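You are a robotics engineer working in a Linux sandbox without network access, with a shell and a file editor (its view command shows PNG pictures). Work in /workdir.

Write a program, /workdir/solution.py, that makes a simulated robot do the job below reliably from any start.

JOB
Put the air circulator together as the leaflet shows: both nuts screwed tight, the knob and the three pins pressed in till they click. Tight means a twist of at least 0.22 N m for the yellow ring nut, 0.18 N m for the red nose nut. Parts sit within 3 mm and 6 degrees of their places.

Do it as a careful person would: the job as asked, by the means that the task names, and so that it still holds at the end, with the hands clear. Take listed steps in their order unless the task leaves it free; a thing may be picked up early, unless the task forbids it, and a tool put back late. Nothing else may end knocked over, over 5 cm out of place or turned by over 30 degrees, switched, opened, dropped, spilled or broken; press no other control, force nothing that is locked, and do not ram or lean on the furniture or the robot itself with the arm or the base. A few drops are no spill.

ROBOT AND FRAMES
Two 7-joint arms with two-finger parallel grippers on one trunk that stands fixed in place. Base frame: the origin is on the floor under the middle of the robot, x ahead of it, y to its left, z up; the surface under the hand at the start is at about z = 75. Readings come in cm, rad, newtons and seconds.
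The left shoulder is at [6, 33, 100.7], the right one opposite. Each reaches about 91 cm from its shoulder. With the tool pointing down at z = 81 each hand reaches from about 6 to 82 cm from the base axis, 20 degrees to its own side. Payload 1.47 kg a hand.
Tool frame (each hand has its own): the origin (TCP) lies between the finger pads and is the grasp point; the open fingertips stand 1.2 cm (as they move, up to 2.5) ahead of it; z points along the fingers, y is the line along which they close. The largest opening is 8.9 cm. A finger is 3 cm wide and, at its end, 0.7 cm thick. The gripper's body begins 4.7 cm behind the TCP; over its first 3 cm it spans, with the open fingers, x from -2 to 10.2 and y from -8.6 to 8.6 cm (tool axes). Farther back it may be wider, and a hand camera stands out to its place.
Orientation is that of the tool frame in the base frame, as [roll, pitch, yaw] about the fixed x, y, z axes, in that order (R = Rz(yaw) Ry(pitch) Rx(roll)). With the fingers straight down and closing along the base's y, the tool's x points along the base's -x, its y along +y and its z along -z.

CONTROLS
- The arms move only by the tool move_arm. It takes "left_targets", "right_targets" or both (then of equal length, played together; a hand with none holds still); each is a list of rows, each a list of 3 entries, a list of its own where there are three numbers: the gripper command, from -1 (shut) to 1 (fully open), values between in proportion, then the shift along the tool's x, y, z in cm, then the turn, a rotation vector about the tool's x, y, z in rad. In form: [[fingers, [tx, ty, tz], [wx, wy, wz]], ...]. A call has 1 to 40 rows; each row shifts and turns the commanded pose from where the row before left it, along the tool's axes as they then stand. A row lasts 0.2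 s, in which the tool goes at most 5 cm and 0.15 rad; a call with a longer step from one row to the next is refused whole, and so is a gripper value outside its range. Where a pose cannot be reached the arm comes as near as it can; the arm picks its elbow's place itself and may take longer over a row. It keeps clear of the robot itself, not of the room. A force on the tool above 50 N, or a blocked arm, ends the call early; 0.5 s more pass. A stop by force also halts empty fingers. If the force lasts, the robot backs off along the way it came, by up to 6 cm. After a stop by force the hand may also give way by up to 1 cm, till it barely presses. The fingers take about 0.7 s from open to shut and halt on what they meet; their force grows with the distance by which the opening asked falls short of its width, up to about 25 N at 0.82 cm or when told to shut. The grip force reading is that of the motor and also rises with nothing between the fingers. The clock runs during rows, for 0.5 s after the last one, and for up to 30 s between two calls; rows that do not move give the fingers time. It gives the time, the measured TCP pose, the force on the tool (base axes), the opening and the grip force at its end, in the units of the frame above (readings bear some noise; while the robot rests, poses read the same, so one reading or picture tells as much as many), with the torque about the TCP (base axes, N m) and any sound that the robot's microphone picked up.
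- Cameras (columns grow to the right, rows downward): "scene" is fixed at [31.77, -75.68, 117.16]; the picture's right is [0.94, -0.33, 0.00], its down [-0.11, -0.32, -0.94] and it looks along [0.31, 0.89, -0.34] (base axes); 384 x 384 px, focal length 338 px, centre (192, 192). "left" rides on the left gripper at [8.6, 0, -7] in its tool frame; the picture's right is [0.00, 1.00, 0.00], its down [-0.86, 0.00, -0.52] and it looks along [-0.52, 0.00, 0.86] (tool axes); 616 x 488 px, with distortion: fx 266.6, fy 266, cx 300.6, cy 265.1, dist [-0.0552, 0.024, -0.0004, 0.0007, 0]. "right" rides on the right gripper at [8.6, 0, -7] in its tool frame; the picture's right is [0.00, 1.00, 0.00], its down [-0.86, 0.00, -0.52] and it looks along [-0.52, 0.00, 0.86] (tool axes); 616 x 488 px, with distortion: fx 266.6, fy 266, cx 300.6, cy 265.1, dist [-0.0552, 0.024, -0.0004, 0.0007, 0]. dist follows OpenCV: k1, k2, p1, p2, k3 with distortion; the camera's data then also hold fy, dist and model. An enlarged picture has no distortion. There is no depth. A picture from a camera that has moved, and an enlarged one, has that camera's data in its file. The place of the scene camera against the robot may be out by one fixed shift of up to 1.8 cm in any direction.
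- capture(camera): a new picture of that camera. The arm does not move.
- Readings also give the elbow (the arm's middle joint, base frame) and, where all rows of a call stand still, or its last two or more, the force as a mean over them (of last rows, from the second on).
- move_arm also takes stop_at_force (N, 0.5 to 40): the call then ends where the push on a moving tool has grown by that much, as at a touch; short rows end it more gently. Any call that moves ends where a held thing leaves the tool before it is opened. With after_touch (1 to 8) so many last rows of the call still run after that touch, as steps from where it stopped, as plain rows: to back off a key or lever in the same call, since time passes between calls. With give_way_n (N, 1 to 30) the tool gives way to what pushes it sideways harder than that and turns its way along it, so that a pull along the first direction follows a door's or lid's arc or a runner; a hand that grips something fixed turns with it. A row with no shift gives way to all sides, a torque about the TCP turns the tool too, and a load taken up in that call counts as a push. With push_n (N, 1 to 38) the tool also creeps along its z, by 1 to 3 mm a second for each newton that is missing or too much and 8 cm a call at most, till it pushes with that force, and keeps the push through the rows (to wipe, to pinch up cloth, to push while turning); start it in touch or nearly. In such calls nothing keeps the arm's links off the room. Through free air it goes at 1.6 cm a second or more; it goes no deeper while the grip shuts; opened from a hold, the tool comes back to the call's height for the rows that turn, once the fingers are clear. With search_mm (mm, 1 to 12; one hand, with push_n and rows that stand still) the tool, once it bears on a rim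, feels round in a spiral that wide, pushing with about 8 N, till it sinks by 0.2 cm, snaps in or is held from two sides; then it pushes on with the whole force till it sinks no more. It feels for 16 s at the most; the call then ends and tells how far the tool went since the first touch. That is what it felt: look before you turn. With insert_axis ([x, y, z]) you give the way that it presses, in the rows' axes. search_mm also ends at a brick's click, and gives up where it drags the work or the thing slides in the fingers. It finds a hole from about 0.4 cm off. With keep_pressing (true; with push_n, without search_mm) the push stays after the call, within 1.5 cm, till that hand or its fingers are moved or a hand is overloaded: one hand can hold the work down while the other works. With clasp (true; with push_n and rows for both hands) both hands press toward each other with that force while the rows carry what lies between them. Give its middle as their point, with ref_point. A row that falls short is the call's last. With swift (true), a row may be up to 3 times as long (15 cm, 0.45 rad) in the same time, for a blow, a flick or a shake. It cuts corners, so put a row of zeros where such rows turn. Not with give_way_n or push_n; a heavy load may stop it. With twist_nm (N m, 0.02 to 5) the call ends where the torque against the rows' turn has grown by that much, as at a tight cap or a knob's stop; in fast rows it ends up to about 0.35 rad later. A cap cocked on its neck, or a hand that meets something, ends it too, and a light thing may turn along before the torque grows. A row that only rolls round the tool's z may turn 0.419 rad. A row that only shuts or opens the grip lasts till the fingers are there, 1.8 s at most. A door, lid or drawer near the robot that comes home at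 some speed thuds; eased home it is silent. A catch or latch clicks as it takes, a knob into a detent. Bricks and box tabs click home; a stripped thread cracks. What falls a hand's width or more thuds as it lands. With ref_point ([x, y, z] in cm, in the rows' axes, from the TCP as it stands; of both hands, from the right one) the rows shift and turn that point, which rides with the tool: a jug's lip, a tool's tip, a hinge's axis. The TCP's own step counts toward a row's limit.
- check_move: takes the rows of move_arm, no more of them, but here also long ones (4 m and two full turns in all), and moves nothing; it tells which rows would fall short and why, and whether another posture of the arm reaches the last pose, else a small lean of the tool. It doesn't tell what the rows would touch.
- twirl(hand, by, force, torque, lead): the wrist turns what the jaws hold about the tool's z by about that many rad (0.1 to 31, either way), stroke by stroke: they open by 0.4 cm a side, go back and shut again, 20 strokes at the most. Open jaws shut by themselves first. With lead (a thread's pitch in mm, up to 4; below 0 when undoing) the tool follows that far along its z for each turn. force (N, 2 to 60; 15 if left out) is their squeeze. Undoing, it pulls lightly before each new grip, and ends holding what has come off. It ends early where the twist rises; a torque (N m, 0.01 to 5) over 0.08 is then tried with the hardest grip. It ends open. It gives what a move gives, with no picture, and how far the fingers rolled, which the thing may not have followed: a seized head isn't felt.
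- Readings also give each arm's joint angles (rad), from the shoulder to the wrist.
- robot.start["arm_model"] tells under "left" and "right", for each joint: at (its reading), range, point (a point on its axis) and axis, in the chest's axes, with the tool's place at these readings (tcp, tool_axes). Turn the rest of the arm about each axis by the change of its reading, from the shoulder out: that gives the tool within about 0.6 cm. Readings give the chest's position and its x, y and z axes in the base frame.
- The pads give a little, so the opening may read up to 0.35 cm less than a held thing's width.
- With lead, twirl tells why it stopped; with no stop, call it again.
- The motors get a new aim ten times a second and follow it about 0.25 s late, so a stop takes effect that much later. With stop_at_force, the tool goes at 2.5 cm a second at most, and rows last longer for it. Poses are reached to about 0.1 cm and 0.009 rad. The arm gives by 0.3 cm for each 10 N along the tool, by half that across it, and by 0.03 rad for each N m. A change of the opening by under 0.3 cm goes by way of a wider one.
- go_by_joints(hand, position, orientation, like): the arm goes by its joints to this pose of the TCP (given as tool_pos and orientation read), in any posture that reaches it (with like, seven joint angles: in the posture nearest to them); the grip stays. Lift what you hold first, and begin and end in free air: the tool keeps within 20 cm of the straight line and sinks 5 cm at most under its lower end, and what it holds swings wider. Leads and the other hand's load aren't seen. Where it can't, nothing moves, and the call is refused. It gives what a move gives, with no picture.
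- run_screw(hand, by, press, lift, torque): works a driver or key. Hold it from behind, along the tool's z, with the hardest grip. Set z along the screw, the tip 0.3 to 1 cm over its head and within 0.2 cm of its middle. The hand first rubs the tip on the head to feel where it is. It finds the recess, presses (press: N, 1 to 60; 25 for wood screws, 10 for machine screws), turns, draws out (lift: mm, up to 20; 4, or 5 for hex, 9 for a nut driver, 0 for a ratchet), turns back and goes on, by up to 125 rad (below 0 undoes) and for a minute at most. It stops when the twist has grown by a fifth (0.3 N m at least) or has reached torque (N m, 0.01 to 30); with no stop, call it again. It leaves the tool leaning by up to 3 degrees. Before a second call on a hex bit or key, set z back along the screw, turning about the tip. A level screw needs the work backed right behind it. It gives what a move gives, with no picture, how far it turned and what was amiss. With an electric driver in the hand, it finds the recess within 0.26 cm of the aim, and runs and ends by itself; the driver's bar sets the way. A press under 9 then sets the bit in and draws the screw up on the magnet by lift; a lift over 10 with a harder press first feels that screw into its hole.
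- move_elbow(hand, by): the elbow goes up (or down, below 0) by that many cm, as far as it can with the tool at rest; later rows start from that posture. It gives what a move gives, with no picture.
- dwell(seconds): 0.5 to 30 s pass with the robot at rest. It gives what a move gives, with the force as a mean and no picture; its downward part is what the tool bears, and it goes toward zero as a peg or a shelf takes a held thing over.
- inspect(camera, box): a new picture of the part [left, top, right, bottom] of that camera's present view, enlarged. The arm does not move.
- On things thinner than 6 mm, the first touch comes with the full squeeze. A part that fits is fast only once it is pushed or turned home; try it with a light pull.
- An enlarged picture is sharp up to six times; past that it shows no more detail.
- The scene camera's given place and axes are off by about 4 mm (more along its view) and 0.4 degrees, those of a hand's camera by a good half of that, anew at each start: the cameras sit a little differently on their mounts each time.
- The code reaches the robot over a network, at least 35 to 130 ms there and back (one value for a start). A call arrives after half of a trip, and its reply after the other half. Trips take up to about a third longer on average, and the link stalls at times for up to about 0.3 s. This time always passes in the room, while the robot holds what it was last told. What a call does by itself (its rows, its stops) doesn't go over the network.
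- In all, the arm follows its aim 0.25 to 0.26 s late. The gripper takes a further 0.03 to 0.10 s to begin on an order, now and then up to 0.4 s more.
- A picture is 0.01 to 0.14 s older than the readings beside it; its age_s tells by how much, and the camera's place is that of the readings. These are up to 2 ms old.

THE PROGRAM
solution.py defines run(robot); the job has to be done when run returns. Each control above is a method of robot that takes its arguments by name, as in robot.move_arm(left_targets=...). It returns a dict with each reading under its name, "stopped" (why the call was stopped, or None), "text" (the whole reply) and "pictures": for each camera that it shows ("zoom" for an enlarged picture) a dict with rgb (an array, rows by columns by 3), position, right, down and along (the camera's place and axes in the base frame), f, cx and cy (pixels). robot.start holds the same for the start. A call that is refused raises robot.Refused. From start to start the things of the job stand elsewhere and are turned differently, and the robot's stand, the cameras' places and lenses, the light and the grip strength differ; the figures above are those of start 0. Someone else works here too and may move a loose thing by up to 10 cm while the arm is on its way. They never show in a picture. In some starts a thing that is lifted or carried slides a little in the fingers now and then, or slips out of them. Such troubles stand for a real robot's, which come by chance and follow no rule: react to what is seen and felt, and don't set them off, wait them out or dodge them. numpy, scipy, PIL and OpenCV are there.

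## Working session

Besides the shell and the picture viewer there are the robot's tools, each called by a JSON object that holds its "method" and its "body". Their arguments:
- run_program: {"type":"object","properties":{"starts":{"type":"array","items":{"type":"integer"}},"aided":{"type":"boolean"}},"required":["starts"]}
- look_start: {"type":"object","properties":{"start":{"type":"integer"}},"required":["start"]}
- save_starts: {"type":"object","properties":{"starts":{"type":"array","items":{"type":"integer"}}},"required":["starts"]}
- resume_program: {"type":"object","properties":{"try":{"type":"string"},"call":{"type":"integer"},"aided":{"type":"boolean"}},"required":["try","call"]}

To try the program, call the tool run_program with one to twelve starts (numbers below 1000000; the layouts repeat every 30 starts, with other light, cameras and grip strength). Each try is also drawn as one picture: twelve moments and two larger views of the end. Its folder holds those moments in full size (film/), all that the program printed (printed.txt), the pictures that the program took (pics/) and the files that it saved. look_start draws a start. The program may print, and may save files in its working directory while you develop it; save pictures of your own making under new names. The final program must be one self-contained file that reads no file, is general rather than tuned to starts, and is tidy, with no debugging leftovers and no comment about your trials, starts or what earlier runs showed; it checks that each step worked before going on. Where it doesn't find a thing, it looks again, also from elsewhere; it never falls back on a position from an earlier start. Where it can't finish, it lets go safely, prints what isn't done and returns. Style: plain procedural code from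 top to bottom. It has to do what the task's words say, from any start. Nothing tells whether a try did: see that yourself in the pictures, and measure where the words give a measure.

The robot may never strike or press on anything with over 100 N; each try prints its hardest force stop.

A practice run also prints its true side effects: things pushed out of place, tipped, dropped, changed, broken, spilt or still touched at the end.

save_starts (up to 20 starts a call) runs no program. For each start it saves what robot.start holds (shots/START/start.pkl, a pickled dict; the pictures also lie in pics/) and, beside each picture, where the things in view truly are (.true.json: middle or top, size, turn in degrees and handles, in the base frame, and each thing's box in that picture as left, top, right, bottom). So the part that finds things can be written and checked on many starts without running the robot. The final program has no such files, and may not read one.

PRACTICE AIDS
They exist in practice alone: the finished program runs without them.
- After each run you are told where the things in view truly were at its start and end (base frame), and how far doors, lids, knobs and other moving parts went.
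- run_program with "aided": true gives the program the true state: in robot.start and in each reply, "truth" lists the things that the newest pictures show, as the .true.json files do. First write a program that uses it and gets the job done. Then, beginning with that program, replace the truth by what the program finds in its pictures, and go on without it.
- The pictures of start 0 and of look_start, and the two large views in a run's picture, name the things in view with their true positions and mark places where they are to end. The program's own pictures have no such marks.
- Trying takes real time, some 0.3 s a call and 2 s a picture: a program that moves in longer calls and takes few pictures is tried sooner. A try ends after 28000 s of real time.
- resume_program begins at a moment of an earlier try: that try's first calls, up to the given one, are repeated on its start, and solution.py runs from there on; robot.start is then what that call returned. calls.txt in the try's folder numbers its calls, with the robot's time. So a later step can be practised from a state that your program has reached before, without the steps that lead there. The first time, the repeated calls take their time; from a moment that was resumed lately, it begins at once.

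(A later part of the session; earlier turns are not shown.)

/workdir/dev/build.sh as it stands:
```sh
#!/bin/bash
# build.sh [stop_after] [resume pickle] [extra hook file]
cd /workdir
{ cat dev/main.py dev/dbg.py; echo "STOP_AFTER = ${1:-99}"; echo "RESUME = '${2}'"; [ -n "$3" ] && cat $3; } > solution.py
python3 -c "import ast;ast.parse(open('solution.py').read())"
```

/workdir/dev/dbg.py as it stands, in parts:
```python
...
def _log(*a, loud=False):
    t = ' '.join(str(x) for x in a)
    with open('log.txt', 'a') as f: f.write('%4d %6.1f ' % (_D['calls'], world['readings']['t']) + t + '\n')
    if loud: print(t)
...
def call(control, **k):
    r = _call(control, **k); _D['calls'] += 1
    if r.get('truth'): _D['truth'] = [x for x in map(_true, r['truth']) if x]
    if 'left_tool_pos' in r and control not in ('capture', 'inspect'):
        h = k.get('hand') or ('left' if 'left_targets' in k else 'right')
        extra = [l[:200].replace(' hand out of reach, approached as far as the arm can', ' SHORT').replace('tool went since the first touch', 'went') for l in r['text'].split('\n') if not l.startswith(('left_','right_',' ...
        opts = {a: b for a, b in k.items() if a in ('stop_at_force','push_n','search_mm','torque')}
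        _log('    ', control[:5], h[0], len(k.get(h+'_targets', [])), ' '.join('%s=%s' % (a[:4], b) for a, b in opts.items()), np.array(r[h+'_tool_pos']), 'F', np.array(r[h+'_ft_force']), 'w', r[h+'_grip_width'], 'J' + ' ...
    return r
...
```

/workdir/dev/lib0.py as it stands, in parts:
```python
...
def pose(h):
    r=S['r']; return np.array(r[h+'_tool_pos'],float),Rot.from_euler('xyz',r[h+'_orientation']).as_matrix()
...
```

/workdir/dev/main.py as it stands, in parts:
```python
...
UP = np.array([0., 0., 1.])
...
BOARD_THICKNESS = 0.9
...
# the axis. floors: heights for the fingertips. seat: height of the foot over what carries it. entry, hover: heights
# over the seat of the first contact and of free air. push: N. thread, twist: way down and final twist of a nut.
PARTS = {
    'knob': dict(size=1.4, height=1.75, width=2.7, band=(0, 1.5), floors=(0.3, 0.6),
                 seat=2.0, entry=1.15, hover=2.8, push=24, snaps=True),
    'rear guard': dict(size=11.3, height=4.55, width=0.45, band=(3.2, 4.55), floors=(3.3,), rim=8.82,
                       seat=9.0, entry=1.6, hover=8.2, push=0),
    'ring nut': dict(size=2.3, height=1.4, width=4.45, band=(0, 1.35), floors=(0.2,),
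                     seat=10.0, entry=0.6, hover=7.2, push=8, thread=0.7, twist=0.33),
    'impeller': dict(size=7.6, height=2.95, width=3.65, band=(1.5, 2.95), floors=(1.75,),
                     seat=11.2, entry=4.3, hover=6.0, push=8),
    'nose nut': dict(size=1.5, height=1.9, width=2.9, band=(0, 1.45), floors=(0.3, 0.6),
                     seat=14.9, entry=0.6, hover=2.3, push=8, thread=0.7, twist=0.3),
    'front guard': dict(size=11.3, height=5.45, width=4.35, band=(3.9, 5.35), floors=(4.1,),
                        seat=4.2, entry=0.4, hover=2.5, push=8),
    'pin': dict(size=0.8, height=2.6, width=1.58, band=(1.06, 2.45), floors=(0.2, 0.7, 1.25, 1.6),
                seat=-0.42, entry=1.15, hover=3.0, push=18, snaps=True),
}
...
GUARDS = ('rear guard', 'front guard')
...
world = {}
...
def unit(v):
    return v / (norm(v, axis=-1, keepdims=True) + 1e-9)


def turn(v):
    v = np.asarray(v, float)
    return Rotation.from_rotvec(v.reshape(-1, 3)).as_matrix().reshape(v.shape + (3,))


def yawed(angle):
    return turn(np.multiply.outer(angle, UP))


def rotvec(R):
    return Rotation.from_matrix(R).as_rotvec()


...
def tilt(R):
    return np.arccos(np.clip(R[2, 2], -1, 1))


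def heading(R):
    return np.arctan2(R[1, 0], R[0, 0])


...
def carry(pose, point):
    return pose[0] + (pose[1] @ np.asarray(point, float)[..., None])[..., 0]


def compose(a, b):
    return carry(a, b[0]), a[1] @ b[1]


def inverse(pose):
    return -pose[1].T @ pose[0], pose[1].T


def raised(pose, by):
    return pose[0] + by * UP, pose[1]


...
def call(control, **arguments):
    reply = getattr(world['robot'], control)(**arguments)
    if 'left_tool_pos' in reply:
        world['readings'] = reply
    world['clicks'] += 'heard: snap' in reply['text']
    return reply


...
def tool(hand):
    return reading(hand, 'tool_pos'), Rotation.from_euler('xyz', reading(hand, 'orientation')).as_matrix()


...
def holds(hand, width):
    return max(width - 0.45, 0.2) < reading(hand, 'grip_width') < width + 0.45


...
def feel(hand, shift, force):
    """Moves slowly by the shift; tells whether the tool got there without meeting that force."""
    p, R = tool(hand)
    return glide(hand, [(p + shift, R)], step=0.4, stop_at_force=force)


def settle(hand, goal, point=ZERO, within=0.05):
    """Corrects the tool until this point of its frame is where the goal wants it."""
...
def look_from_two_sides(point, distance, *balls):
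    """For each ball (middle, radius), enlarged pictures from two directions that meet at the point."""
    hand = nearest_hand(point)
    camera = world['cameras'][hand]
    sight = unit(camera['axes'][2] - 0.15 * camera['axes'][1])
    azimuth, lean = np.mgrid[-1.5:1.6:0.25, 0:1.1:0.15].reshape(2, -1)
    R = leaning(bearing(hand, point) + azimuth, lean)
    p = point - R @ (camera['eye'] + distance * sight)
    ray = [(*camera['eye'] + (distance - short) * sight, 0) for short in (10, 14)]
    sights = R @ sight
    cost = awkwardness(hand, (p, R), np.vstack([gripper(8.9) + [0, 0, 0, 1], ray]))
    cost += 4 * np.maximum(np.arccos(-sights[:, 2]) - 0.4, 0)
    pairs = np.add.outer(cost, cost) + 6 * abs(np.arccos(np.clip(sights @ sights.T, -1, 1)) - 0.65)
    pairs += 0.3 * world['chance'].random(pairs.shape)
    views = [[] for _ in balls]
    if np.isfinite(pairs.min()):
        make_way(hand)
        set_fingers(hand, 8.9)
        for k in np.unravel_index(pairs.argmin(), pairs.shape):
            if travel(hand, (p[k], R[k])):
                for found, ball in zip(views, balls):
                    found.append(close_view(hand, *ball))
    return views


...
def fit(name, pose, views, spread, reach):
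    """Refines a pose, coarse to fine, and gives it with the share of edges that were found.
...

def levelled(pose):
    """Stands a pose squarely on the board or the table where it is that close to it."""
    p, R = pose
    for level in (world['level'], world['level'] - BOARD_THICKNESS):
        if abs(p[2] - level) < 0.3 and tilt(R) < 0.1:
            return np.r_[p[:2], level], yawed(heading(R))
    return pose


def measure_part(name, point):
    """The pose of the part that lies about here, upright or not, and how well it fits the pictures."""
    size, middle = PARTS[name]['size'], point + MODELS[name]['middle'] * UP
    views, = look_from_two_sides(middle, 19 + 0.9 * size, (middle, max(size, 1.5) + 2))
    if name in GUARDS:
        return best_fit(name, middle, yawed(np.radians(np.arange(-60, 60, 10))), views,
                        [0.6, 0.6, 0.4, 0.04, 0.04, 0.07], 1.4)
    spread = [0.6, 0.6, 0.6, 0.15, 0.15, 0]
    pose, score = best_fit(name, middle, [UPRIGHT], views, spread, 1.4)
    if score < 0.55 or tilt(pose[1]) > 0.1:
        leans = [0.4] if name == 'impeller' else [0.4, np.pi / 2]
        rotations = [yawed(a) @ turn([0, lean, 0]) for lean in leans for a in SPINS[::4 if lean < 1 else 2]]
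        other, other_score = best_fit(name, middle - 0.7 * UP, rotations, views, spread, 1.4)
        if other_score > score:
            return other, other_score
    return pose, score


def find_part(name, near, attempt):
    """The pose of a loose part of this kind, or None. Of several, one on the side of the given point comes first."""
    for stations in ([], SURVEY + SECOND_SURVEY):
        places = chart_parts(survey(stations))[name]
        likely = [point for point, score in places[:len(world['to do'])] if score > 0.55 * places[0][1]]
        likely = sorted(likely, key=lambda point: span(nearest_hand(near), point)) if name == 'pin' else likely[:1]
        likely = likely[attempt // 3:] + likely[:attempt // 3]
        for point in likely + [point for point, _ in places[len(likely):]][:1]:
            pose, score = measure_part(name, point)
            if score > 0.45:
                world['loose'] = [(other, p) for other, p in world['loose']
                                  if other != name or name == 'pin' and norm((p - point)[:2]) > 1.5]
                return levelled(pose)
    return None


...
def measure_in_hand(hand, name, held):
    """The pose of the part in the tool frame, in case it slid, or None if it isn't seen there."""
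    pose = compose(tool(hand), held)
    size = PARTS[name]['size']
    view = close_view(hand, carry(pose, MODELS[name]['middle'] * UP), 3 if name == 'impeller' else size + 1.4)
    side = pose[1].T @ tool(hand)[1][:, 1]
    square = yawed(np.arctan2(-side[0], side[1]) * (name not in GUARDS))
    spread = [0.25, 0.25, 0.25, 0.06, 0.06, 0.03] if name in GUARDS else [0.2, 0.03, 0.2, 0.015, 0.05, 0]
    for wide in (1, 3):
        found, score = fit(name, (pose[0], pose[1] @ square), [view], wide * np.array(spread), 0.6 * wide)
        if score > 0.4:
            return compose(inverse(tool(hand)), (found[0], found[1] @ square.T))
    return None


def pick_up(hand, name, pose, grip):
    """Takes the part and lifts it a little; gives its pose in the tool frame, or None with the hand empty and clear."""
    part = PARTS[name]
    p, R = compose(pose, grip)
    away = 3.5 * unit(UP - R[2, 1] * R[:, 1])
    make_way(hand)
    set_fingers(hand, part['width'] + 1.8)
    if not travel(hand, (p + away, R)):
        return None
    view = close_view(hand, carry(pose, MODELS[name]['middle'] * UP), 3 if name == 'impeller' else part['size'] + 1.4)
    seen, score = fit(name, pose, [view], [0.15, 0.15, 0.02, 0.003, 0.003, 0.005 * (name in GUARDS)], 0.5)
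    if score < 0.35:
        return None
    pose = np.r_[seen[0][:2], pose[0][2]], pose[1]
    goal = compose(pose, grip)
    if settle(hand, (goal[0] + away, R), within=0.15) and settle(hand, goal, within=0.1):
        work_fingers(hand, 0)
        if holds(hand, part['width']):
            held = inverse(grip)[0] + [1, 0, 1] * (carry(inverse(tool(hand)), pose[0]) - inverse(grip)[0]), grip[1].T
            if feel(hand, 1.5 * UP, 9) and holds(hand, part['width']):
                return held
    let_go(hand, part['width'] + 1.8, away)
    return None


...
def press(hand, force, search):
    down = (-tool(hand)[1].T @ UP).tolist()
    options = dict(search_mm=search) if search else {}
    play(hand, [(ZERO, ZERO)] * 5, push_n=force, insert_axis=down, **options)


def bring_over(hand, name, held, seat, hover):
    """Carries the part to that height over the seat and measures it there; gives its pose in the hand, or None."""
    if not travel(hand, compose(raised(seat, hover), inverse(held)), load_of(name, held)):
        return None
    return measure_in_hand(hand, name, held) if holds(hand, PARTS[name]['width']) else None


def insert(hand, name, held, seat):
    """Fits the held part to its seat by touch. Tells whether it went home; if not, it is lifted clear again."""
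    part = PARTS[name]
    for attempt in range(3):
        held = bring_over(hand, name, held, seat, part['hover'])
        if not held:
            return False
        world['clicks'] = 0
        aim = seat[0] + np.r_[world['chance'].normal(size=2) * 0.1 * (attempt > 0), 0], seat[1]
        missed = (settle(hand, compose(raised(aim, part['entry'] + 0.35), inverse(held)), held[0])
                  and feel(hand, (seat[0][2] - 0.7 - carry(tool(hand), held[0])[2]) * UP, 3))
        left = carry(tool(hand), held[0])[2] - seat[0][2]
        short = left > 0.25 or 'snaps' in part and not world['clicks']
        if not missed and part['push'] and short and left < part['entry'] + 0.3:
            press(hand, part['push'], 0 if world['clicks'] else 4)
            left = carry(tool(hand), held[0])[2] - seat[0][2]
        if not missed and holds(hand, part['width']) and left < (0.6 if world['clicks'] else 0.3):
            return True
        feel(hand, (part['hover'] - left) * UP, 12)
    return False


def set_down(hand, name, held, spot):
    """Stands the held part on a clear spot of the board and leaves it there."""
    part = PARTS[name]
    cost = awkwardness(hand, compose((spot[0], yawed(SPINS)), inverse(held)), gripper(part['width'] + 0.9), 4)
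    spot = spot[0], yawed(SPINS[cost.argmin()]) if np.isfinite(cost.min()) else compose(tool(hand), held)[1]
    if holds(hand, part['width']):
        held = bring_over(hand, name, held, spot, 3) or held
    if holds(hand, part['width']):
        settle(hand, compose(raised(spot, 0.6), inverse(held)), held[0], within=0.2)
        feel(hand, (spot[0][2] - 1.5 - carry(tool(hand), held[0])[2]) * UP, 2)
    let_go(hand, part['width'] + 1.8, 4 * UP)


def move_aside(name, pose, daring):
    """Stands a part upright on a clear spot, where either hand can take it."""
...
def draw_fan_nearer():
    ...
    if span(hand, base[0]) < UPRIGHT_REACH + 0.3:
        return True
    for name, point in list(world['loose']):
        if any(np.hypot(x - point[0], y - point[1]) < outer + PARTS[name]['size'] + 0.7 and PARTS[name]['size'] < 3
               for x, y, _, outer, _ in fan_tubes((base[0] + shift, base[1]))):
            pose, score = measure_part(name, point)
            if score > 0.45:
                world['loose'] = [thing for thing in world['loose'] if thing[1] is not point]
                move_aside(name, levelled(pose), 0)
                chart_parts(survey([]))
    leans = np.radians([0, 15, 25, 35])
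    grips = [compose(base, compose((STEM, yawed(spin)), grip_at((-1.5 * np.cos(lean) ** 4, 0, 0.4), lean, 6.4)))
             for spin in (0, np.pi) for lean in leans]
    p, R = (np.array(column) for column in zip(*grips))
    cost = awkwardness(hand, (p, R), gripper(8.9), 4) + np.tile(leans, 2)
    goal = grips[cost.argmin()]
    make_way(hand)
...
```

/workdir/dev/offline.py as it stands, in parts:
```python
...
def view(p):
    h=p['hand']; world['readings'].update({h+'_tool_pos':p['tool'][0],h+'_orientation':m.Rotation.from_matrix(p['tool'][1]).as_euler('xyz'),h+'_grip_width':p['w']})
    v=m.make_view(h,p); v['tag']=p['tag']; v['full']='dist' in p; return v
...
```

{"method": "run_program", "body": {"starts": [1,6,12,16], "aided": true}}

```text
start 1: the program ran to its end; ended at 946 s after 311 calls; force stops 0; side effects: none; picture: runs/021_start1/film.png
truly, at the start (base frame, cm): air circulator base middle [64.6, 6.0, 83.6], turned -90.0 degrees; white rear guard middle [72.5, 36.0, 78.2], turned -90.0 degrees; blue impeller middle [55.8, 25.0, 77.4], turned -90.0 degrees; black front guard middle [69.2, -23.2, 78.6], turned -86.0 degrees; grey speed knob middle [49.6, -35.7, 76.8], turned 95.0 degrees; yellow ring nut middle [45.4, 39.2, 76.6], turned -124.0 degrees; red nose nut middle [61.6, -39.3, 76.4], turned 169.0 degrees; orange push pin middle [63.0, -7.9, 77.2], turned -137.0 degrees; orange push pin middle [50.0, -5.0, 77.2], turned 79.0 degrees; orange push pin middle [49.0, -9.3, 77.2], turned -54.0 degrees; green work board middle [64.0, 6.0, 76.0], turned -90.0 degrees
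truly, at the end (base frame, cm): air circulator base middle [64.7, 6.0, 83.6], turned -90.0 degrees; white rear guard middle [68.1, 5.9, 87.2], turned -90.0 degrees; blue impeller middle [67.4, 6.0, 88.6], turned -100.0 degrees; black front guard middle [68.1, 5.9, 91.8], turned -90.0 degrees; grey speed knob middle [54.9, 6.0, 78.8], turned 110.0 degrees; yellow ring nut middle [67.1, 6.0, 85.9], turned 139.0 degrees; red nose nut middle [67.1, 6.0, 91.1], turned 103.0 degrees; orange push pin middle [62.0, -2.8, 90.0], turned -91.0 degrees; orange push pin middle [62.1, 14.7, 90.0], turned 94.0 degrees; base tier left door middle [59.4, 53.1, 87.1], turned to 0.0 degrees (shut 0.0, open 150.0); base tier left snap bead middle [47.1, 73.3, 96.7], slid to 0.0 (shut 0.0, open 0.4); base tier front snap bead middle [70.3, 53.3, 96.7], slid to 0.0 (shut 0.0, open 0.4); base tier left side panel middle [47.0, 73.3, 87.2], turned to 90.0 degrees (shut 0.0, open 90.0); base tier door frame middle [70.3, 53.1, 84.6], turned to 90.0 degrees (shut 0.0, open 90.0)
truly, parts that move: base tier left door turns from 0 (shut) to 150 (open) degrees: 0 at the start, 0 to 0 on the way, 0 at the end; base tier left side panel turns from 0 (shut) to 90 (open) degrees: 90 at the start, 90 to 90 on the way, 90 at the end; base tier door frame turns from 0 (shut) to 90 (open) degrees: 90 at the start, 90 to 90 on the way, 90 at the end; base tier right door turns from 0 (shut) to 150 (open) degrees: 0 at the start, 0 to 0 on the way, 0 at the end; base tier front snap bead slides from 0 (shut) to 4 (open) mm: 0 at the start, 0 to 0 on the way, 0 at the end; base tier left snap bead slides from 0 (shut) to 4 (open) mm: 0 at the start, 0 to 0 on the way, 0 at the end
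The air circulator is assembled.

start 6: the program ran to its end; ended at 1004 s after 333 calls; force stops 0; side effects: none; picture: runs/021_start6/film.png
truly, at the start (base frame, cm): air circulator base middle [64.6, 1.0, 83.6], turned -90.0 degrees; white rear guard middle [72.5, 31.0, 78.2], turned -90.0 degrees; blue impeller middle [52.0, 20.1, 77.4], turned 89.0 degrees; black front guard middle [78.6, -36.9, 78.6], turned -117.0 degrees; grey speed knob middle [48.7, 7.0, 76.8], turned 16.0 degrees; yellow ring nut middle [54.6, 33.4, 76.6], turned -177.0 degrees; red nose nut middle [47.1, -10.6, 76.9], turned -106.0 degrees; orange push pin middle [58.9, -43.5, 76.3], turned -141.0 degrees; orange push pin middle [49.4, -17.7, 77.2], turned -43.0 degrees; orange push pin middle [52.0, -41.7, 77.2], turned 171.0 degrees; base tier left door middle [58.6, 48.7, 87.1], turned to 0.0 degrees (shut 0.0, open 150.0); green work board middle [64.0, 1.0, 76.0], turned -90.0 degrees; base tier front snap bead middle [69.5, 48.9, 96.7], slid to 0.0 (shut 0.0, open 0.4); base tier door frame middle [69.5, 48.7, 84.6], turned to 90.0 degrees (shut 0.0, open 90.0)
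truly, at the end (base frame, cm): air circulator base middle [63.2, 1.2, 83.6], turned -90.0 degrees; white rear guard middle [66.6, 1.2, 87.2], turned -90.0 degrees; blue impeller middle [65.3, 1.2, 88.6], turned 83.0 degrees; black front guard middle [66.6, 1.2, 91.8], turned -90.0 degrees; grey speed knob middle [53.4, 1.2, 78.8], turned 17.0 degrees; yellow ring nut middle [65.6, 1.2, 85.9], turned 103.0 degrees; red nose nut middle [65.6, 1.2, 91.1], turned -107.0 degrees; orange push pin middle [60.5, -7.5, 90.0], turned -151.0 degrees; orange push pin middle [60.5, 9.9, 90.0], turned -54.0 degrees; base tier left snap bead middle [46.2, 68.8, 96.7], slid to 0.0 (shut 0.0, open 0.4); base tier left door middle [58.6, 48.7, 87.1], turned to 0.0 degrees (shut 0.0, open 150.0); base tier left side panel middle [46.0, 68.8, 87.2], turned to 90.0 degrees (shut 0.0, open 90.0); base tier front snap bead middle [69.5, 48.9, 96.7], slid to 0.0 (shut 0.0, open 0.4); base tier door frame middle [69.5, 48.7, 84.6], turned to 90.0 degrees (shut 0.0, open 90.0)
truly, parts that move: base tier left door turns from 0 (shut) to 150 (open) degrees: 0 at the start, 0 to 0 on the way, 0 at the end; base tier front snap bead slides from 0 (shut) to 4 (open) mm: 0 at the start, 0 to 0 on the way, 0 at the end; base tier door frame turns from 0 (shut) to 90 (open) degrees: 90 at the start, 90 to 90 on the way, 90 at the end; base tier left side panel turns from 0 (shut) to 90 (open) degrees: 90 at the start, 90 to 90 on the way, 90 at the end; base tier right door turns from 0 (shut) to 150 (open) degrees: 0 at the start, 0 to 0 on the way, 0 at the end; base tier left snap bead slides from 0 (shut) to 4 (open) mm: 0 at the start, 0 to 0 on the way, 0 at the end
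The air circulator is assembled.

start 12: the program ran to its end; ended at 1054 s after 320 calls; force stops 0; side effects: none; picture: runs/021_start12/film.png
truly, at the start (base frame, cm): air circulator base middle [69.6, 11.0, 83.6], turned -90.0 degrees; white rear guard middle [77.5, 41.0, 78.2], turned -90.0 degrees; blue impeller middle [57.5, 35.6, 77.4], turned -91.0 degrees; black front guard middle [77.3, -24.3, 78.6], turned -2.0 degrees; grey speed knob middle [50.1, 13.9, 76.8], turned 68.0 degrees; yellow ring nut middle [53.6, 52.2, 76.6], turned -10.0 degrees; red nose nut middle [55.0, -14.2, 76.9], turned 12.0 degrees; orange push pin middle [50.2, -6.0, 77.2], turned -92.0 degrees; orange push pin middle [62.5, -23.4, 77.2], turned 44.0 degrees; orange push pin middle [59.7, -41.1, 75.8], turned 172.0 degrees
truly, at the end (base frame, cm): air circulator base middle [67.8, 11.1, 83.6], turned -90.0 degrees; white rear guard middle [71.2, 11.0, 87.2], turned -90.0 degrees; blue impeller middle [70.4, 11.0, 88.6], turned -106.0 degrees; black front guard middle [69.7, 11.9, 91.8], turned 30.0 degrees; grey speed knob middle [58.0, 11.1, 78.8], turned 38.0 degrees; yellow ring nut middle [70.2, 11.1, 85.9], turned -100.0 degrees; red nose nut middle [70.2, 11.1, 91.1], turned 29.0 degrees; orange push pin middle [65.1, 19.8, 90.0], turned -108.0 degrees; orange push pin middle [65.1, 2.3, 90.0], turned -151.0 degrees; base tier left door middle [63.2, 59.0, 87.1], turned to 0.0 degrees (shut 0.0, open 150.0); base tier front snap bead middle [74.1, 59.1, 96.7], slid to 0.0 (shut 0.0, open 0.4); base tier left side panel middle [50.8, 79.2, 87.2], turned to 90.0 degrees (shut 0.0, open 90.0)
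truly, parts that move: base tier left door turns from 0 (shut) to 150 (open) degrees: 0 at the start, 0 to 0 on the way, 0 at the end; base tier front snap bead slides from 0 (shut) to 4 (open) mm: 0 at the start, 0 to 0 on the way, 0 at the end; base tier door frame turns from 0 (shut) to 90 (open) degrees: 90 at the start, 90 to 90 on the way, 90 at the end; base tier right door turns from 0 (shut) to 150 (open) degrees: 0 at the start, 0 to 0 on the way, 0 at the end; base tier left side panel turns from 0 (shut) to 90 (open) degrees: 90 at the start, 90 to 90 on the way, 90 at the end
===== pin ok R-45 x5
The air circulator is assembled.

start 16: the program ran to its end; ended at 879 s after 307 calls; force stops 0; side effects: none; picture: runs/021_start16/film.png
truly, at the start (base frame, cm): air circulator base middle [64.0, -8.2, 83.6], turned -90.0 degrees; white rear guard middle [71.7, 21.8, 78.2], turned -90.0 degrees; blue impeller middle [55.1, 10.7, 77.4], turned -90.0 degrees; black front guard middle [69.7, -47.1, 78.6], turned 180.0 degrees; grey speed knob middle [44.4, -48.1, 76.8], turned 61.0 degrees; yellow ring nut middle [56.8, 24.3, 76.6], turned -75.0 degrees; red nose nut middle [50.1, -47.6, 76.9], turned 69.0 degrees; orange push pin middle [45.4, -37.5, 77.2], turned 89.0 degrees; orange push pin middle [46.9, -25.2, 77.2], turned 92.0 degrees; orange push pin middle [61.6, -23.6, 77.2], turned -57.0 degrees; green work board middle [63.4, -8.2, 76.0], turned -90.0 degrees
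truly, at the end (base frame, cm): air circulator base middle [64.0, -8.3, 83.6], turned -90.0 degrees; white rear guard middle [67.4, -8.2, 87.2], turned -89.0 degrees; blue impeller middle [66.7, -8.4, 88.6], turned -118.0 degrees; black front guard middle [67.4, -8.2, 91.8], turned -89.0 degrees; grey speed knob middle [54.2, -8.3, 78.8], turned 108.0 degrees; yellow ring nut middle [66.4, -8.3, 85.9], turned -103.0 degrees; red nose nut middle [66.4, -8.3, 91.1], turned 60.0 degrees; orange push pin middle [76.5, -8.1, 90.0], turned 74.0 degrees; orange push pin middle [61.2, 0.4, 90.0], turned -148.0 degrees; orange push pin middle [61.4, -17.1, 90.0], turned -132.0 degrees; base tier left snap bead middle [47.8, 58.9, 96.7], slid to 0.0 (shut 0.0, open 0.4); base tier left side panel middle [47.7, 58.9, 87.2], turned to 90.0 degrees (shut 0.0, open 90.0); base tier left door middle [60.5, 38.9, 87.1], turned to 0.0 degrees (shut 0.0, open 150.0); base tier front snap bead middle [71.4, 39.3, 96.7], slid to 0.0 (shut 0.0, open 0.4); base tier door frame middle [71.4, 39.1, 84.6], turned to 90.0 degrees (shut 0.0, open 90.0)
truly, parts that move: base tier left side panel turns from 0 (shut) to 90 (open) degrees: 90 at the start, 90 to 90 on the way, 90 at the end; base tier left door turns from 0 (shut) to 150 (open) degrees: 0 at the start, 0 to 0 on the way, 0 at the end; base tier front snap bead slides from 0 (shut) to 4 (open) mm: 0 at the start, 0 to 0 on the way, 0 at the end; base tier door frame turns from 0 (shut) to 90 (open) degrees: 90 at the start, 90 to 90 on the way, 90 at the end; base tier right door turns from 0 (shut) to 150 (open) degrees: 0 at the start, 0 to 0 on the way, 0 at the end; base tier left snap bead slides from 0 (shut) to 4 (open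) mm: 0 at the start, 0 to 0 on the way, 0 at the end
The air circulator is assembled.
```

```bash
cd /workdir; for s in 1 6 12 16; do echo "--- $s"; W=170 dev/sm 021_start$s | grep -v "sear=4.*SANK.*heard: s"; done
```

```text
--- 1
 134 425.5 move_ l 5 push=8 sear=4 [67.24 5.97 91.3] F [-0.8 -0.6 -0.5] w 3.52 STOP5: SANK the left went: [0.18, 0.0, -0.03]
 150 457.9 fit#22 measure_part nose nut score 0.74 [61.66 -39.1 75.44] tilt 20.1 yaw 0.3 | err [0.05 -0.03 0.54] 21
 150 457.9 fit#23 measure_part nose nut score 0.75 [61.66 -39.1 75.43] tilt 20.3 yaw -60.8 | err [0.05 -0.03 0.53] 21
 150 457.9 plan nose nut R+22 grip [-0.09 0.05 3.18] roll 1.7>-0.0 stretch 53>58
 152 468.0 fit#24 pick_up nose nut score 0.70 [61.61 -39.13 75.42] tilt 20.3 yaw -60.8 | err [0.01 -0.06 0.52] 21
 197 697.3 plan front guard R+22 grip [0.13 0.08 6.87] roll 0.4>-0.0 stretch 48>58
 256 824.3 plan pin L+22 grip [0.07 -0.07 4.5] roll -0.0>0.4 stretch 44>62
 285 889.6 plan pin R+30 grip [-1.7 -0.46 3.64] roll -0.2>0.6 stretch 42>46
 309 935.8 fit#47 inspect_seat pin score 0.77 [61.98 -2.75 88.88] tilt 0.4 yaw 0.0 | err [-0.02 0.04 0.28] 0
--- 6
 102 203.4 plan ring nut L+15 grip [0.42 0.24 2.87] roll 0.5>-0.3 stretch 36>55
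 145 430.9 plan impeller L+15 grip [0.21 -0.06 4.5] roll 0.0>-0.0 stretch 35>56
 157 468.9 move_ l 5 push=8 sear=4 [65.7 1.15 91.6] F [0.9 -0.4 8.4] w 3.49 the left went: [-0.08, 0.09, -0.01]
 188 536.9 move_ l 5 push=8 sear=4 [65.26 1.37 93.5] F [0.8 -0.7 0.3] w 2.77 STOP5: SANK the left went: [0.0, 0.12, -0.4]
 214 732.8 plan front guard R+15 grip [0.2 0.12 6.78] roll 0.1>0.0 stretch 58>58
 272 872.5 fit#39 measure_part pin score 0.82 [52.05 -41.97 76.19] tilt 0.7 yaw -0.0 | err [0.06 -0.25 0.29] 0
 272 872.5 plan pin R+30 grip [-0.3 -0.08 4.54] roll 0.5>-0.5 stretch 29>61
 304 935.1 fit#44 measure_part pin score 0.83 [58.93 -43.84 75.17] tilt 23.5 yaw -0.3 | err [0.09 0.18 0.57] 23
 304 935.1 fit#45 measure_part pin score 0.84 [58.93 -43.86 75.15] tilt 23.7 yaw 60.2 | err [0.08 0.16 0.55] 23
 306 942.9 fit#46 pick_up pin score 0.76 [58.97 -43.88 75.18] tilt 23.6 yaw 60.2 | err [0.12 0.13 0.58] 23
--- 12
 86 206.5 plan ring nut L+30 grip [-0.2 -0.12 3.] roll 0.1>-0.5 stretch 32>50
 124 435.5 plan impeller L+15 grip [0.22 0. 4.5] roll -0.0>0.1 stretch 38>56
 148 481.2 plan nose nut L+15 grip [0.32 -0.32 3.1] roll -0.0>0.1 stretch 55>57
 190 715.5 plan front guard R+30 grip [-0.21 -0.12 6.91] roll -0.1>-0.1 stretch 53>60
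 250 854.5 plan pin L+30 grip [-0.3 0.08 4.54] roll 0.5>0.3 stretch 62>60
 278 921.0 fit#43 measure_part pin score 0.10 [58.45 -40.92 75.84] tilt 4.6 yaw 0.1 | err [-1.17 0.11 1.14] 90
 278 921.0 fit#44 measure_part pin score 0.78 [59.41 -42.49 75.53] tilt 90.1 yaw -20.1 | err [-0.08 -0.11 0.83] 90
 278 921.0 plan pin NONE
 278 921.0 > move_aside pin [59.41 -42.49 75.53] 0.0
 278 921.0 plan pin NONE
 278 921.0 < move_aside None
 286 943.1 fit#45 measure_part pin score 0.21 [59.19 -40.46 75.93] tilt 10.6 yaw 0.6 | err [-0.65 0.83 1.23] 90
 286 943.1 fit#46 measure_part pin score 0.82 [59.5 -42.42 75.69] tilt 90.9 yaw -125.5 | err [-0.01 -0.03 0.99] 90
 286 943.1 plan pin NONE
 286 943.1 > move_aside pin [59.5 -42.42 75.69] 0.4
 286 943.1 plan pin NONE
 286 943.1 < move_aside None
 294 966.1 fit#47 measure_part pin score 0.10 [58.32 -41.15 75.58] tilt 5.3 yaw 0.1 | err [-1.27 -0.09 0.88] 90
 294 966.1 fit#48 measure_part pin score 0.82 [59.5 -42.42 75.79] tilt 91.7 yaw -81.0 | err [-0.01 -0.03 1.09] 90
 294 966.1 plan pin R-45 grip [-2.22 0. 3.05] roll -1.6>-2.3 stretch 50>50
 296 976.0 fit#49 pick_up pin score 0.85 [59.52 -42.4 75.72] tilt 91.7 yaw -80.9 | err [0.01 -0.02 1.02] 90
 301 986.4 fit#50 measure_in_hand pin score 0.84 [65.32 2.64 91.35] tilt 0.9 yaw 74.8 | err [0.02 0.32 -0.05] 2
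 313 1030.0 move_ l 35 [64.79 5.21 99.63] F [-0.2 0.6 -0.3] w 8.87 left SHORT: row 32 (row 32: joint 1 at its end (1 is at the shoulder); short by 0.5 cm and 0.07 rad)
 314 1031.1 move_ l 6 [64.7 5.3 99.79] F [-1. 0.8 0.5] w 8.87 left SHORT: row 2 (row 2: joint 1 at its end (1 is at the shoulder); short by 0.5 cm and 0.052 rad)
 319 1046.1 ===== pin ok R-45 x5
--- 16
 85 165.2 plan ring nut L+22 grip [0.15 -0.04 2.95] roll -0.1>-0.2 stretch 35>58
 144 437.8 move_ r 5 push=8 sear=4 [66.48 -8.24 91.23] F [-3.2 0.1 8.6] w 3.82 the right went: [0.17, 0.04, -0.1]
 174 498.4 move_ r 5 push=8 sear=4 [65.51 -8.48 93.62] F [0.8 -0.6 1.6] w 2.83 STOP5: SANK the right went: [-0.04, -0.01, -0.04]
 256 793.2 plan pin R+22 grip [0.09 0.02 4.5] roll 0.4>-0.3 stretch 24>60
```

```bash
cd /workdir && dev/lg 021_start6 150 168 | sed -E 's/J[-0-9.,]+ //' | grep -v "move_ . 1 stop=5" | cut -c1-200; dev/lg 021_start16 136 146 | sed -E 's/J[-0-9.,]+ //' | grep -v "move_ . 1 stop=5" | cut -c1-200;  dev/lg 021_start1 128 136 | sed -E 's/J[-0-9.,]+ //' | grep -v "move_ . 1 stop=5" | cut -c1-200; python3 dev/stats.py '021*' | grep -E "in_hand|track"
```

```text
 150 440.1 move_ l 1 [52.52 20.09 80.39] F [-0.1 0.1 -0.1] w 3.65 
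 151 441.5 move_ l 4 stop=9 [52.52 20.04 81.85] F [0.6 -0.6 -0.4] w 3.65 
 151 441.5 < pick_up [-1.4 -0. 4.27]
 151 441.5 > insert left impeller [-1.4 -0. 4.27] [65.57 1.16 87.1]
 152 445.1 move_ l 15 [65.91 1.08 97.56] F [0.1 0.2 0.] w 3.65 
 153 445.1 fit#21 measure_in_hand impeller score 0.64 [65.54 1.35 92.89] moved [-0.17 0.18 -0.18] tilt 1.8 yaw 149.9 | err [-0.26 0.25 -0.11] yaw 164 tilt 0
 154 446.5 move_ l 3 stop=5 [65.71 0.94 96.52] F [-0.8 0.5 -0.5] w 3.65 
 156 448.7 move_ l 14 stop=3 [65.8 0.95 95.74] F [0.3 0.3 -0.1] w 3.65 STOP4: TOUCH
 157 468.9 move_ l 5 push=8 sear=4 [65.7 1.15 91.6] F [0.9 -0.4 8.4] w 3.49 the left went: [-0.08, 0.09, -0.01]
 157 468.9 < insert True
 158 470.3 move_ l 1 [65.69 1.11 91.6] F [0.1 0.6 -0.6] w 4.5 
 159 474.1 move_ l 16 stop=12 [65.53 1.46 96.79] F [0.4 0.5 0.6] w 4.5 
 159 474.1 > inspect_seat impeller 0 True
 159 474.1 > look_at_fan [65.57 1.16 90.1]
 160 478.5 move_ l 17 [64.77 10.86 99.81] F [-0.5 -0.5 0.5] w 8.85 
 163 486.3 move_ l 35 [58.53 -5.45 99.85] F [0.5 0.7 -1.1] w 8.85 
 165 486.3 fit#22 track_fan rear guard score 0.62 [65.59 1.18 84.93] moved [0.02 0.02 0.03] tilt 0.1 yaw -0.0 | err [0.09 -0.01 0.03] yaw 0 tilt 0
 165 486.3 < look_at_fan ..
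 165 486.3 fit#23 inspect_seat impeller score 0.66 [65.54 1.12 86.96] moved [-0.04 -0.04 -0.14] tilt 2.4 yaw 0.2 | err [-0.14 -0.01 -0.14] yaw 173 tilt 0
 165 486.3 < inspect_seat ([65.54 1.12 86.96], True)
 165 486.3 ===== impel ok L+15 
 165 486.3 ===== nose nut 0
 165 486.3 > find_part nose nut [65.59 1.17 90.8] 0
 166 493.7 move_ l 30 [36.05 42.01 107.96] F [0.3 0.2 -0.3] w 8.85 
 167 495.4 go_by l 0 [36.05 42. 108.01] F [0. -0.1 -0.2] w 8.85 
 136 408.6 move_ r 8 stop=5 [54.76 10.63 79.92] F [0.3 -0.1 0.2] w 5.5 
 138 410.9 move_ r 1 [54.74 10.71 80.11] F [-0.4 -0.1 -1.] w 3.82 
 139 412.2 move_ r 4 stop=9 [54.76 10.71 81.63] F [0.9 -1. 0.1] w 3.82 
 139 412.2 < pick_up [-0.03 0. 4.21]
 139 412.2 > insert right impeller [-0.03 0. 4.21] [66.32 -8.35 87.1]
 140 415.8 move_ r 15 [66.37 -8.27 97.34] F [-0.4 -0.6 -1.] w 3.82 
 141 415.8 fit#19 measure_in_hand impeller score 0.67 [66.3 -8.31 93.07] moved [-0.05 -0.04 -0.06] tilt 1.1 yaw -164.4 | err [0.12 -0.12 -0.03] yaw -29 tilt 0
 142 417.1 move_ r 3 stop=5 [66.34 -8.29 96.03] F [0.1 0.3 -1.8] w 3.82 
 143 420.3 move_ r 14 stop=3 [66.31 -8.29 91.95] F [2.7 2. -1.3] w 3.82 STOP13: TOUCH
 144 437.8 move_ r 5 push=8 sear=4 [66.48 -8.24 91.23] F [-3.2 0.1 8.6] w 3.82 the right went: [0.17, 0.04, -0.1]
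 144 437.8 < insert True
 145 439.2 move_ r 1 [66.47 -8.26 91.22] F [0.1 -0.6 0.4] w 4.5 
 146 442.9 move_ r 16 stop=12 [66.45 -8.26 96.45] F [0.6 -0.7 1.] w 4.5 
 146 442.9 > inspect_seat impeller 0 True
 146 442.9 > look_at_fan [66.32 -8.35 90.1]
 128 408.2 move_ l 4 stop=9 [55.54 24.99 81.54] F [-0.2 0. -0.4] w 3.61 
 128 408.2 < pick_up [0.02 0. 4.22]
 128 408.2 > insert left impeller [0.02 0. 4.22] [67.02 5.89 87.1]
 129 411.9 move_ l 15 [66.9 5.95 97.35] F [0.2 0.8 -0.1] w 3.61 
 130 411.9 fit#19 measure_in_hand impeller score 0.63 [66.91 6. 93.05] moved [-0.04 0.05 -0.08] tilt 0.5 yaw 150.3 | err [0.14 -0.02 0.05] yaw -14 tilt 0
 131 413.2 move_ l 3 stop=5 [67.1 5.85 96.05] F [-0.4 0.2 -0.8] w 3.61 
 133 416.5 move_ l 14 stop=3 [67.03 5.95 92.94] F [0. 0.9 0.3] w 3.61 STOP10: TOUCH
 134 425.5 move_ l 5 push=8 sear=4 [67.24 5.97 91.3] F [-0.8 -0.6 -0.5] w 3.52 STOP5: it sank and bears again, or is held from two sides the left went: [0.18, 0.0, -0.03]
 134 425.5 < insert True
 135 426.4 move_ l 1 [67.27 5.94 91.23] F [-0.1 0.6 0.6] w 4.57 
 136 430.2 move_ l 16 stop=12 [67.2 5.88 97.08] F [-0.4 -0.1 0.1] w 4.57 
 136 430.2 > inspect_seat impeller 0 True
 136 430.2 > look_at_fan [67.02 5.89 90.1]
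measure_in_hand front guard n 4 prior xy 0.09 z +0.10±0.09 t 0.2 | fit xy 0.12 (max 0.16) mean +0.04 -0.03 z +0.10±0.04 t 0.4 | score 0.65 min 0.59
measure_in_hand impeller    n 4 prior xy 0.17 z +0.07±0.04 t 0.3 | fit xy 0.21 (max 0.36) mean +0.01 +0.02 z -0.05±0.07 t 1.3 | score 0.65 min 0.63
measure_in_hand knob        n 4 prior xy 0.04 z -0.04±0.03 t 0.5 | fit xy 0.05 (max 0.07) mean +0.00 -0.02 z -0.00±0.03 t 0.4 | score 0.70 min 0.69
measure_in_hand nose nut    n 4 prior xy 0.13 z -0.08±0.05 t 1.3 | fit xy 0.12 (max 0.16) mean -0.06 +0.02 z -0.04±0.03 t 1.2 | score 0.77 min 0.66
measure_in_hand pin         n12 prior xy 0.10 z +0.05±0.05 t 1.7 | fit xy 0.14 (max 0.32) mean +0.01 +0.04 z +0.05±0.10 t 1.2 | score 0.79 min 0.74
measure_in_hand rear guard  n 5 prior xy 0.18 z +0.15±0.05 t 0.6 | fit xy 0.18 (max 0.26) mean +0.14 +0.05 z +0.07±0.06 t 0.4 | score 0.60 min 0.59
measure_in_hand ring nut    n 4 prior xy 0.12 z -0.00±0.02 t 0.6 | fit xy 0.10 (max 0.11) mean -0.00 +0.05 z -0.01±0.06 t 0.5 | score 0.73 min 0.63
track_fan       base        n10 prior xy 0.14 z +0.00±0.00 t 0.0 | fit xy 0.06 (max 0.10) mean -0.01 -0.03 z -0.04±0.04 t 0.0 | score 0.64 min 0.62
track_fan       front guard n12 prior xy 0.13 z +0.00±0.00 t 0.0 | fit xy 0.12 (max 0.18) mean +0.03 -0.00 z -0.02±0.02 t 0.1 | score 0.62 min 0.56
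track_fan       rear guard  n12 prior xy 0.10 z +0.00±0.00 t 0.0 | fit xy 0.09 (max 0.12) mean +0.05 -0.04 z -0.01±0.04 t 0.1 | score 0.68 min 0.61
```

```bash
cd /workdir && python3 - <<'EOF'
s=open('dev/main.py').read()
def rep(a,b):
    global s
    assert s.count(a)==1,(s.count(a),a); s=s.replace(a,b)
rep("""    reply = getattr(world['robot'], control)(**arguments)
""","""    try:
        reply = getattr(world['robot'], control)(**arguments)
    except world['robot'].Refused as refusal:
        return {'stopped': f'refused: {refusal}'}
""")
rep("np.mgrid[-1.5:1.6:0.25, 0:1.1:0.15]","np.mgrid[-1.25:1.3:0.25, 0:1.1:0.15]")
a=s.index("def levelled"); b=s.index("def measure_part")
s=s[:a]+'''def levelled(name, pose):
    """Stands a pose squarely on the board or the table where it is that close; else spins it so its y is level."""
    p, R = pose
    for level in (world['level'], world['level'] - BOARD_THICKNESS):
        if abs(p[2] - level) < 0.35 and tilt(R) < 0.1:
            return np.r_[p[:2], level], yawed(heading(R))
    return pose if name in GUARDS else (p, yawed(np.arctan2(R[1, 2], R[0, 2])) @ turn([0, tilt(R), 0]))


'''+s[b:]
rep("return levelled(pose)","return levelled(name, pose)")
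rep("move_aside(name, levelled(pose), 0)","move_aside(name, levelled(name, pose), 0)")
a=s.index("    for wide in (1, 3):"); b=s.index("def pick_up")
s=s[:a]+'''    for wide in (1, 3):
        (p, R), score = fit(name, (pose[0], pose[1] @ square), [view], wide * np.array(spread), 0.6 * wide)
        if score > 0.4:
            R, sight = R @ square.T, unit(p - view['eye'])
            if name not in GUARDS and norm(p - pose[0]) < 0.4 and norm(rotvec(R @ pose[1].T)) < 0.07:
                # It hasn't slid, so the grip tells its distance and tilt better than one picture does.
                p, R = p - 0.7 * sight * ((p - pose[0]) @ sight), turn(rotvec(R @ pose[1].T) / 2) @ pose[1]
            return compose(inverse(tool(hand)), (p, R))
    return None


'''+s[b:]
a=s.index("def insert"); b=s.index("def set_down")
s=s[:a]+'''def height_over(hand, held, seat):
    return carry(tool(hand), held[0])[2] - seat[0][2]


def insert(hand, name, held, seat):
    """Fits the held part to its seat by touch. Tells whether it went home; if not, it is lifted clear again."""
    part = PARTS[name]
    for attempt in range(3):
        held = bring_over(hand, name, held, seat, part['hover'])
        if not held:
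            return False
        world['clicks'] = 0
        aim = seat[0] + np.r_[world['chance'].normal(size=2) * 0.1 * (attempt > 0), 0], seat[1]
        touched = not (settle(hand, compose(raised(aim, part['entry'] + 0.35), inverse(held)), held[0])
                       and feel(hand, -(height_over(hand, held, seat) + 0.7) * UP, 3))
        for search in part['searches'] if touched else ():
            left = height_over(hand, held, seat)
            if left < part['entry'] + 0.3 and (left > 0.25 or 'snaps' in part and not world['clicks']):
                press(hand, part['push'], 0 if world['clicks'] else search)
        left = height_over(hand, held, seat)
        if touched and holds(hand, part['width']) and left < (0.6 if world['clicks'] else 0.3):
            return True
        feel(hand, (part['hover'] - left) * UP, 12)
    return False


'''+s[b:]
rep("feel(hand, (spot[0][2] - 1.5 - carry(tool(hand), held[0])[2]) * UP, 2)","feel(hand, -(height_over(hand, held, spot) + 1.5) * UP, 2)")
rep("push=24, snaps=True","push=24, searches=[4], snaps=True")
rep("push=18, snaps=True","push=18, searches=[4], snaps=True")
rep("hover=8.2, push=0","hover=8.2, searches=[]")
rep("hover=7.2, push=8,","hover=7.2, push=8, searches=[4],")
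rep("hover=6.0, push=8","hover=6.0, push=8, searches=[0, 4]")
rep("hover=2.3, push=8,","hover=2.3, push=8, searches=[4],")
rep("hover=2.5, push=8","hover=2.5, push=8, searches=[4]")
rep("""# over the seat of the first contact and of free air. push: N. thread, twist: way down and final twist of a nut.""",
"""# over the seat of the first contact and of free air. push, searches: force (N) and search widths (mm) of the presses
# that help it home. thread, twist: way down and final twist (N m) of a nut.""")
open('dev/main.py','w').write(s)
s=open('dev/dbg.py').read()
rep("    if r.get('truth')","    if 'text' not in r: _log('REFUSED', control, r['stopped'], loud=True)\n    if r.get('truth')")
open('dev/dbg.py','w').write(s)
EOF
dev/build.sh; grep -c "measure_in_hand rear" runs/021*/log.txt; dev/lg 021_start12 52 76 | sed -E 's/J[-0-9.,]+ //' | grep -E "stop=3|in_hand"
```

```text
runs/021_start1/log.txt:1
runs/021_start12/log.txt:1
runs/021_start16/log.txt:1
runs/021_start6/log.txt:2
 69 161.0 fit#10 measure_in_hand rear guard score 0.61 [70.04 10.96 93.08] moved [-0.08 -0.07 -0.09] tilt 0.4 yaw -0.4 | err [0.05 -0.05 0.08] yaw 0 tilt 1
 72 167.7 move_ l 7 stop=3 [61.29 10.95 90.61] F [0.7 0.4 -0.2] w 0.48 STOP7: TOUCH
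```

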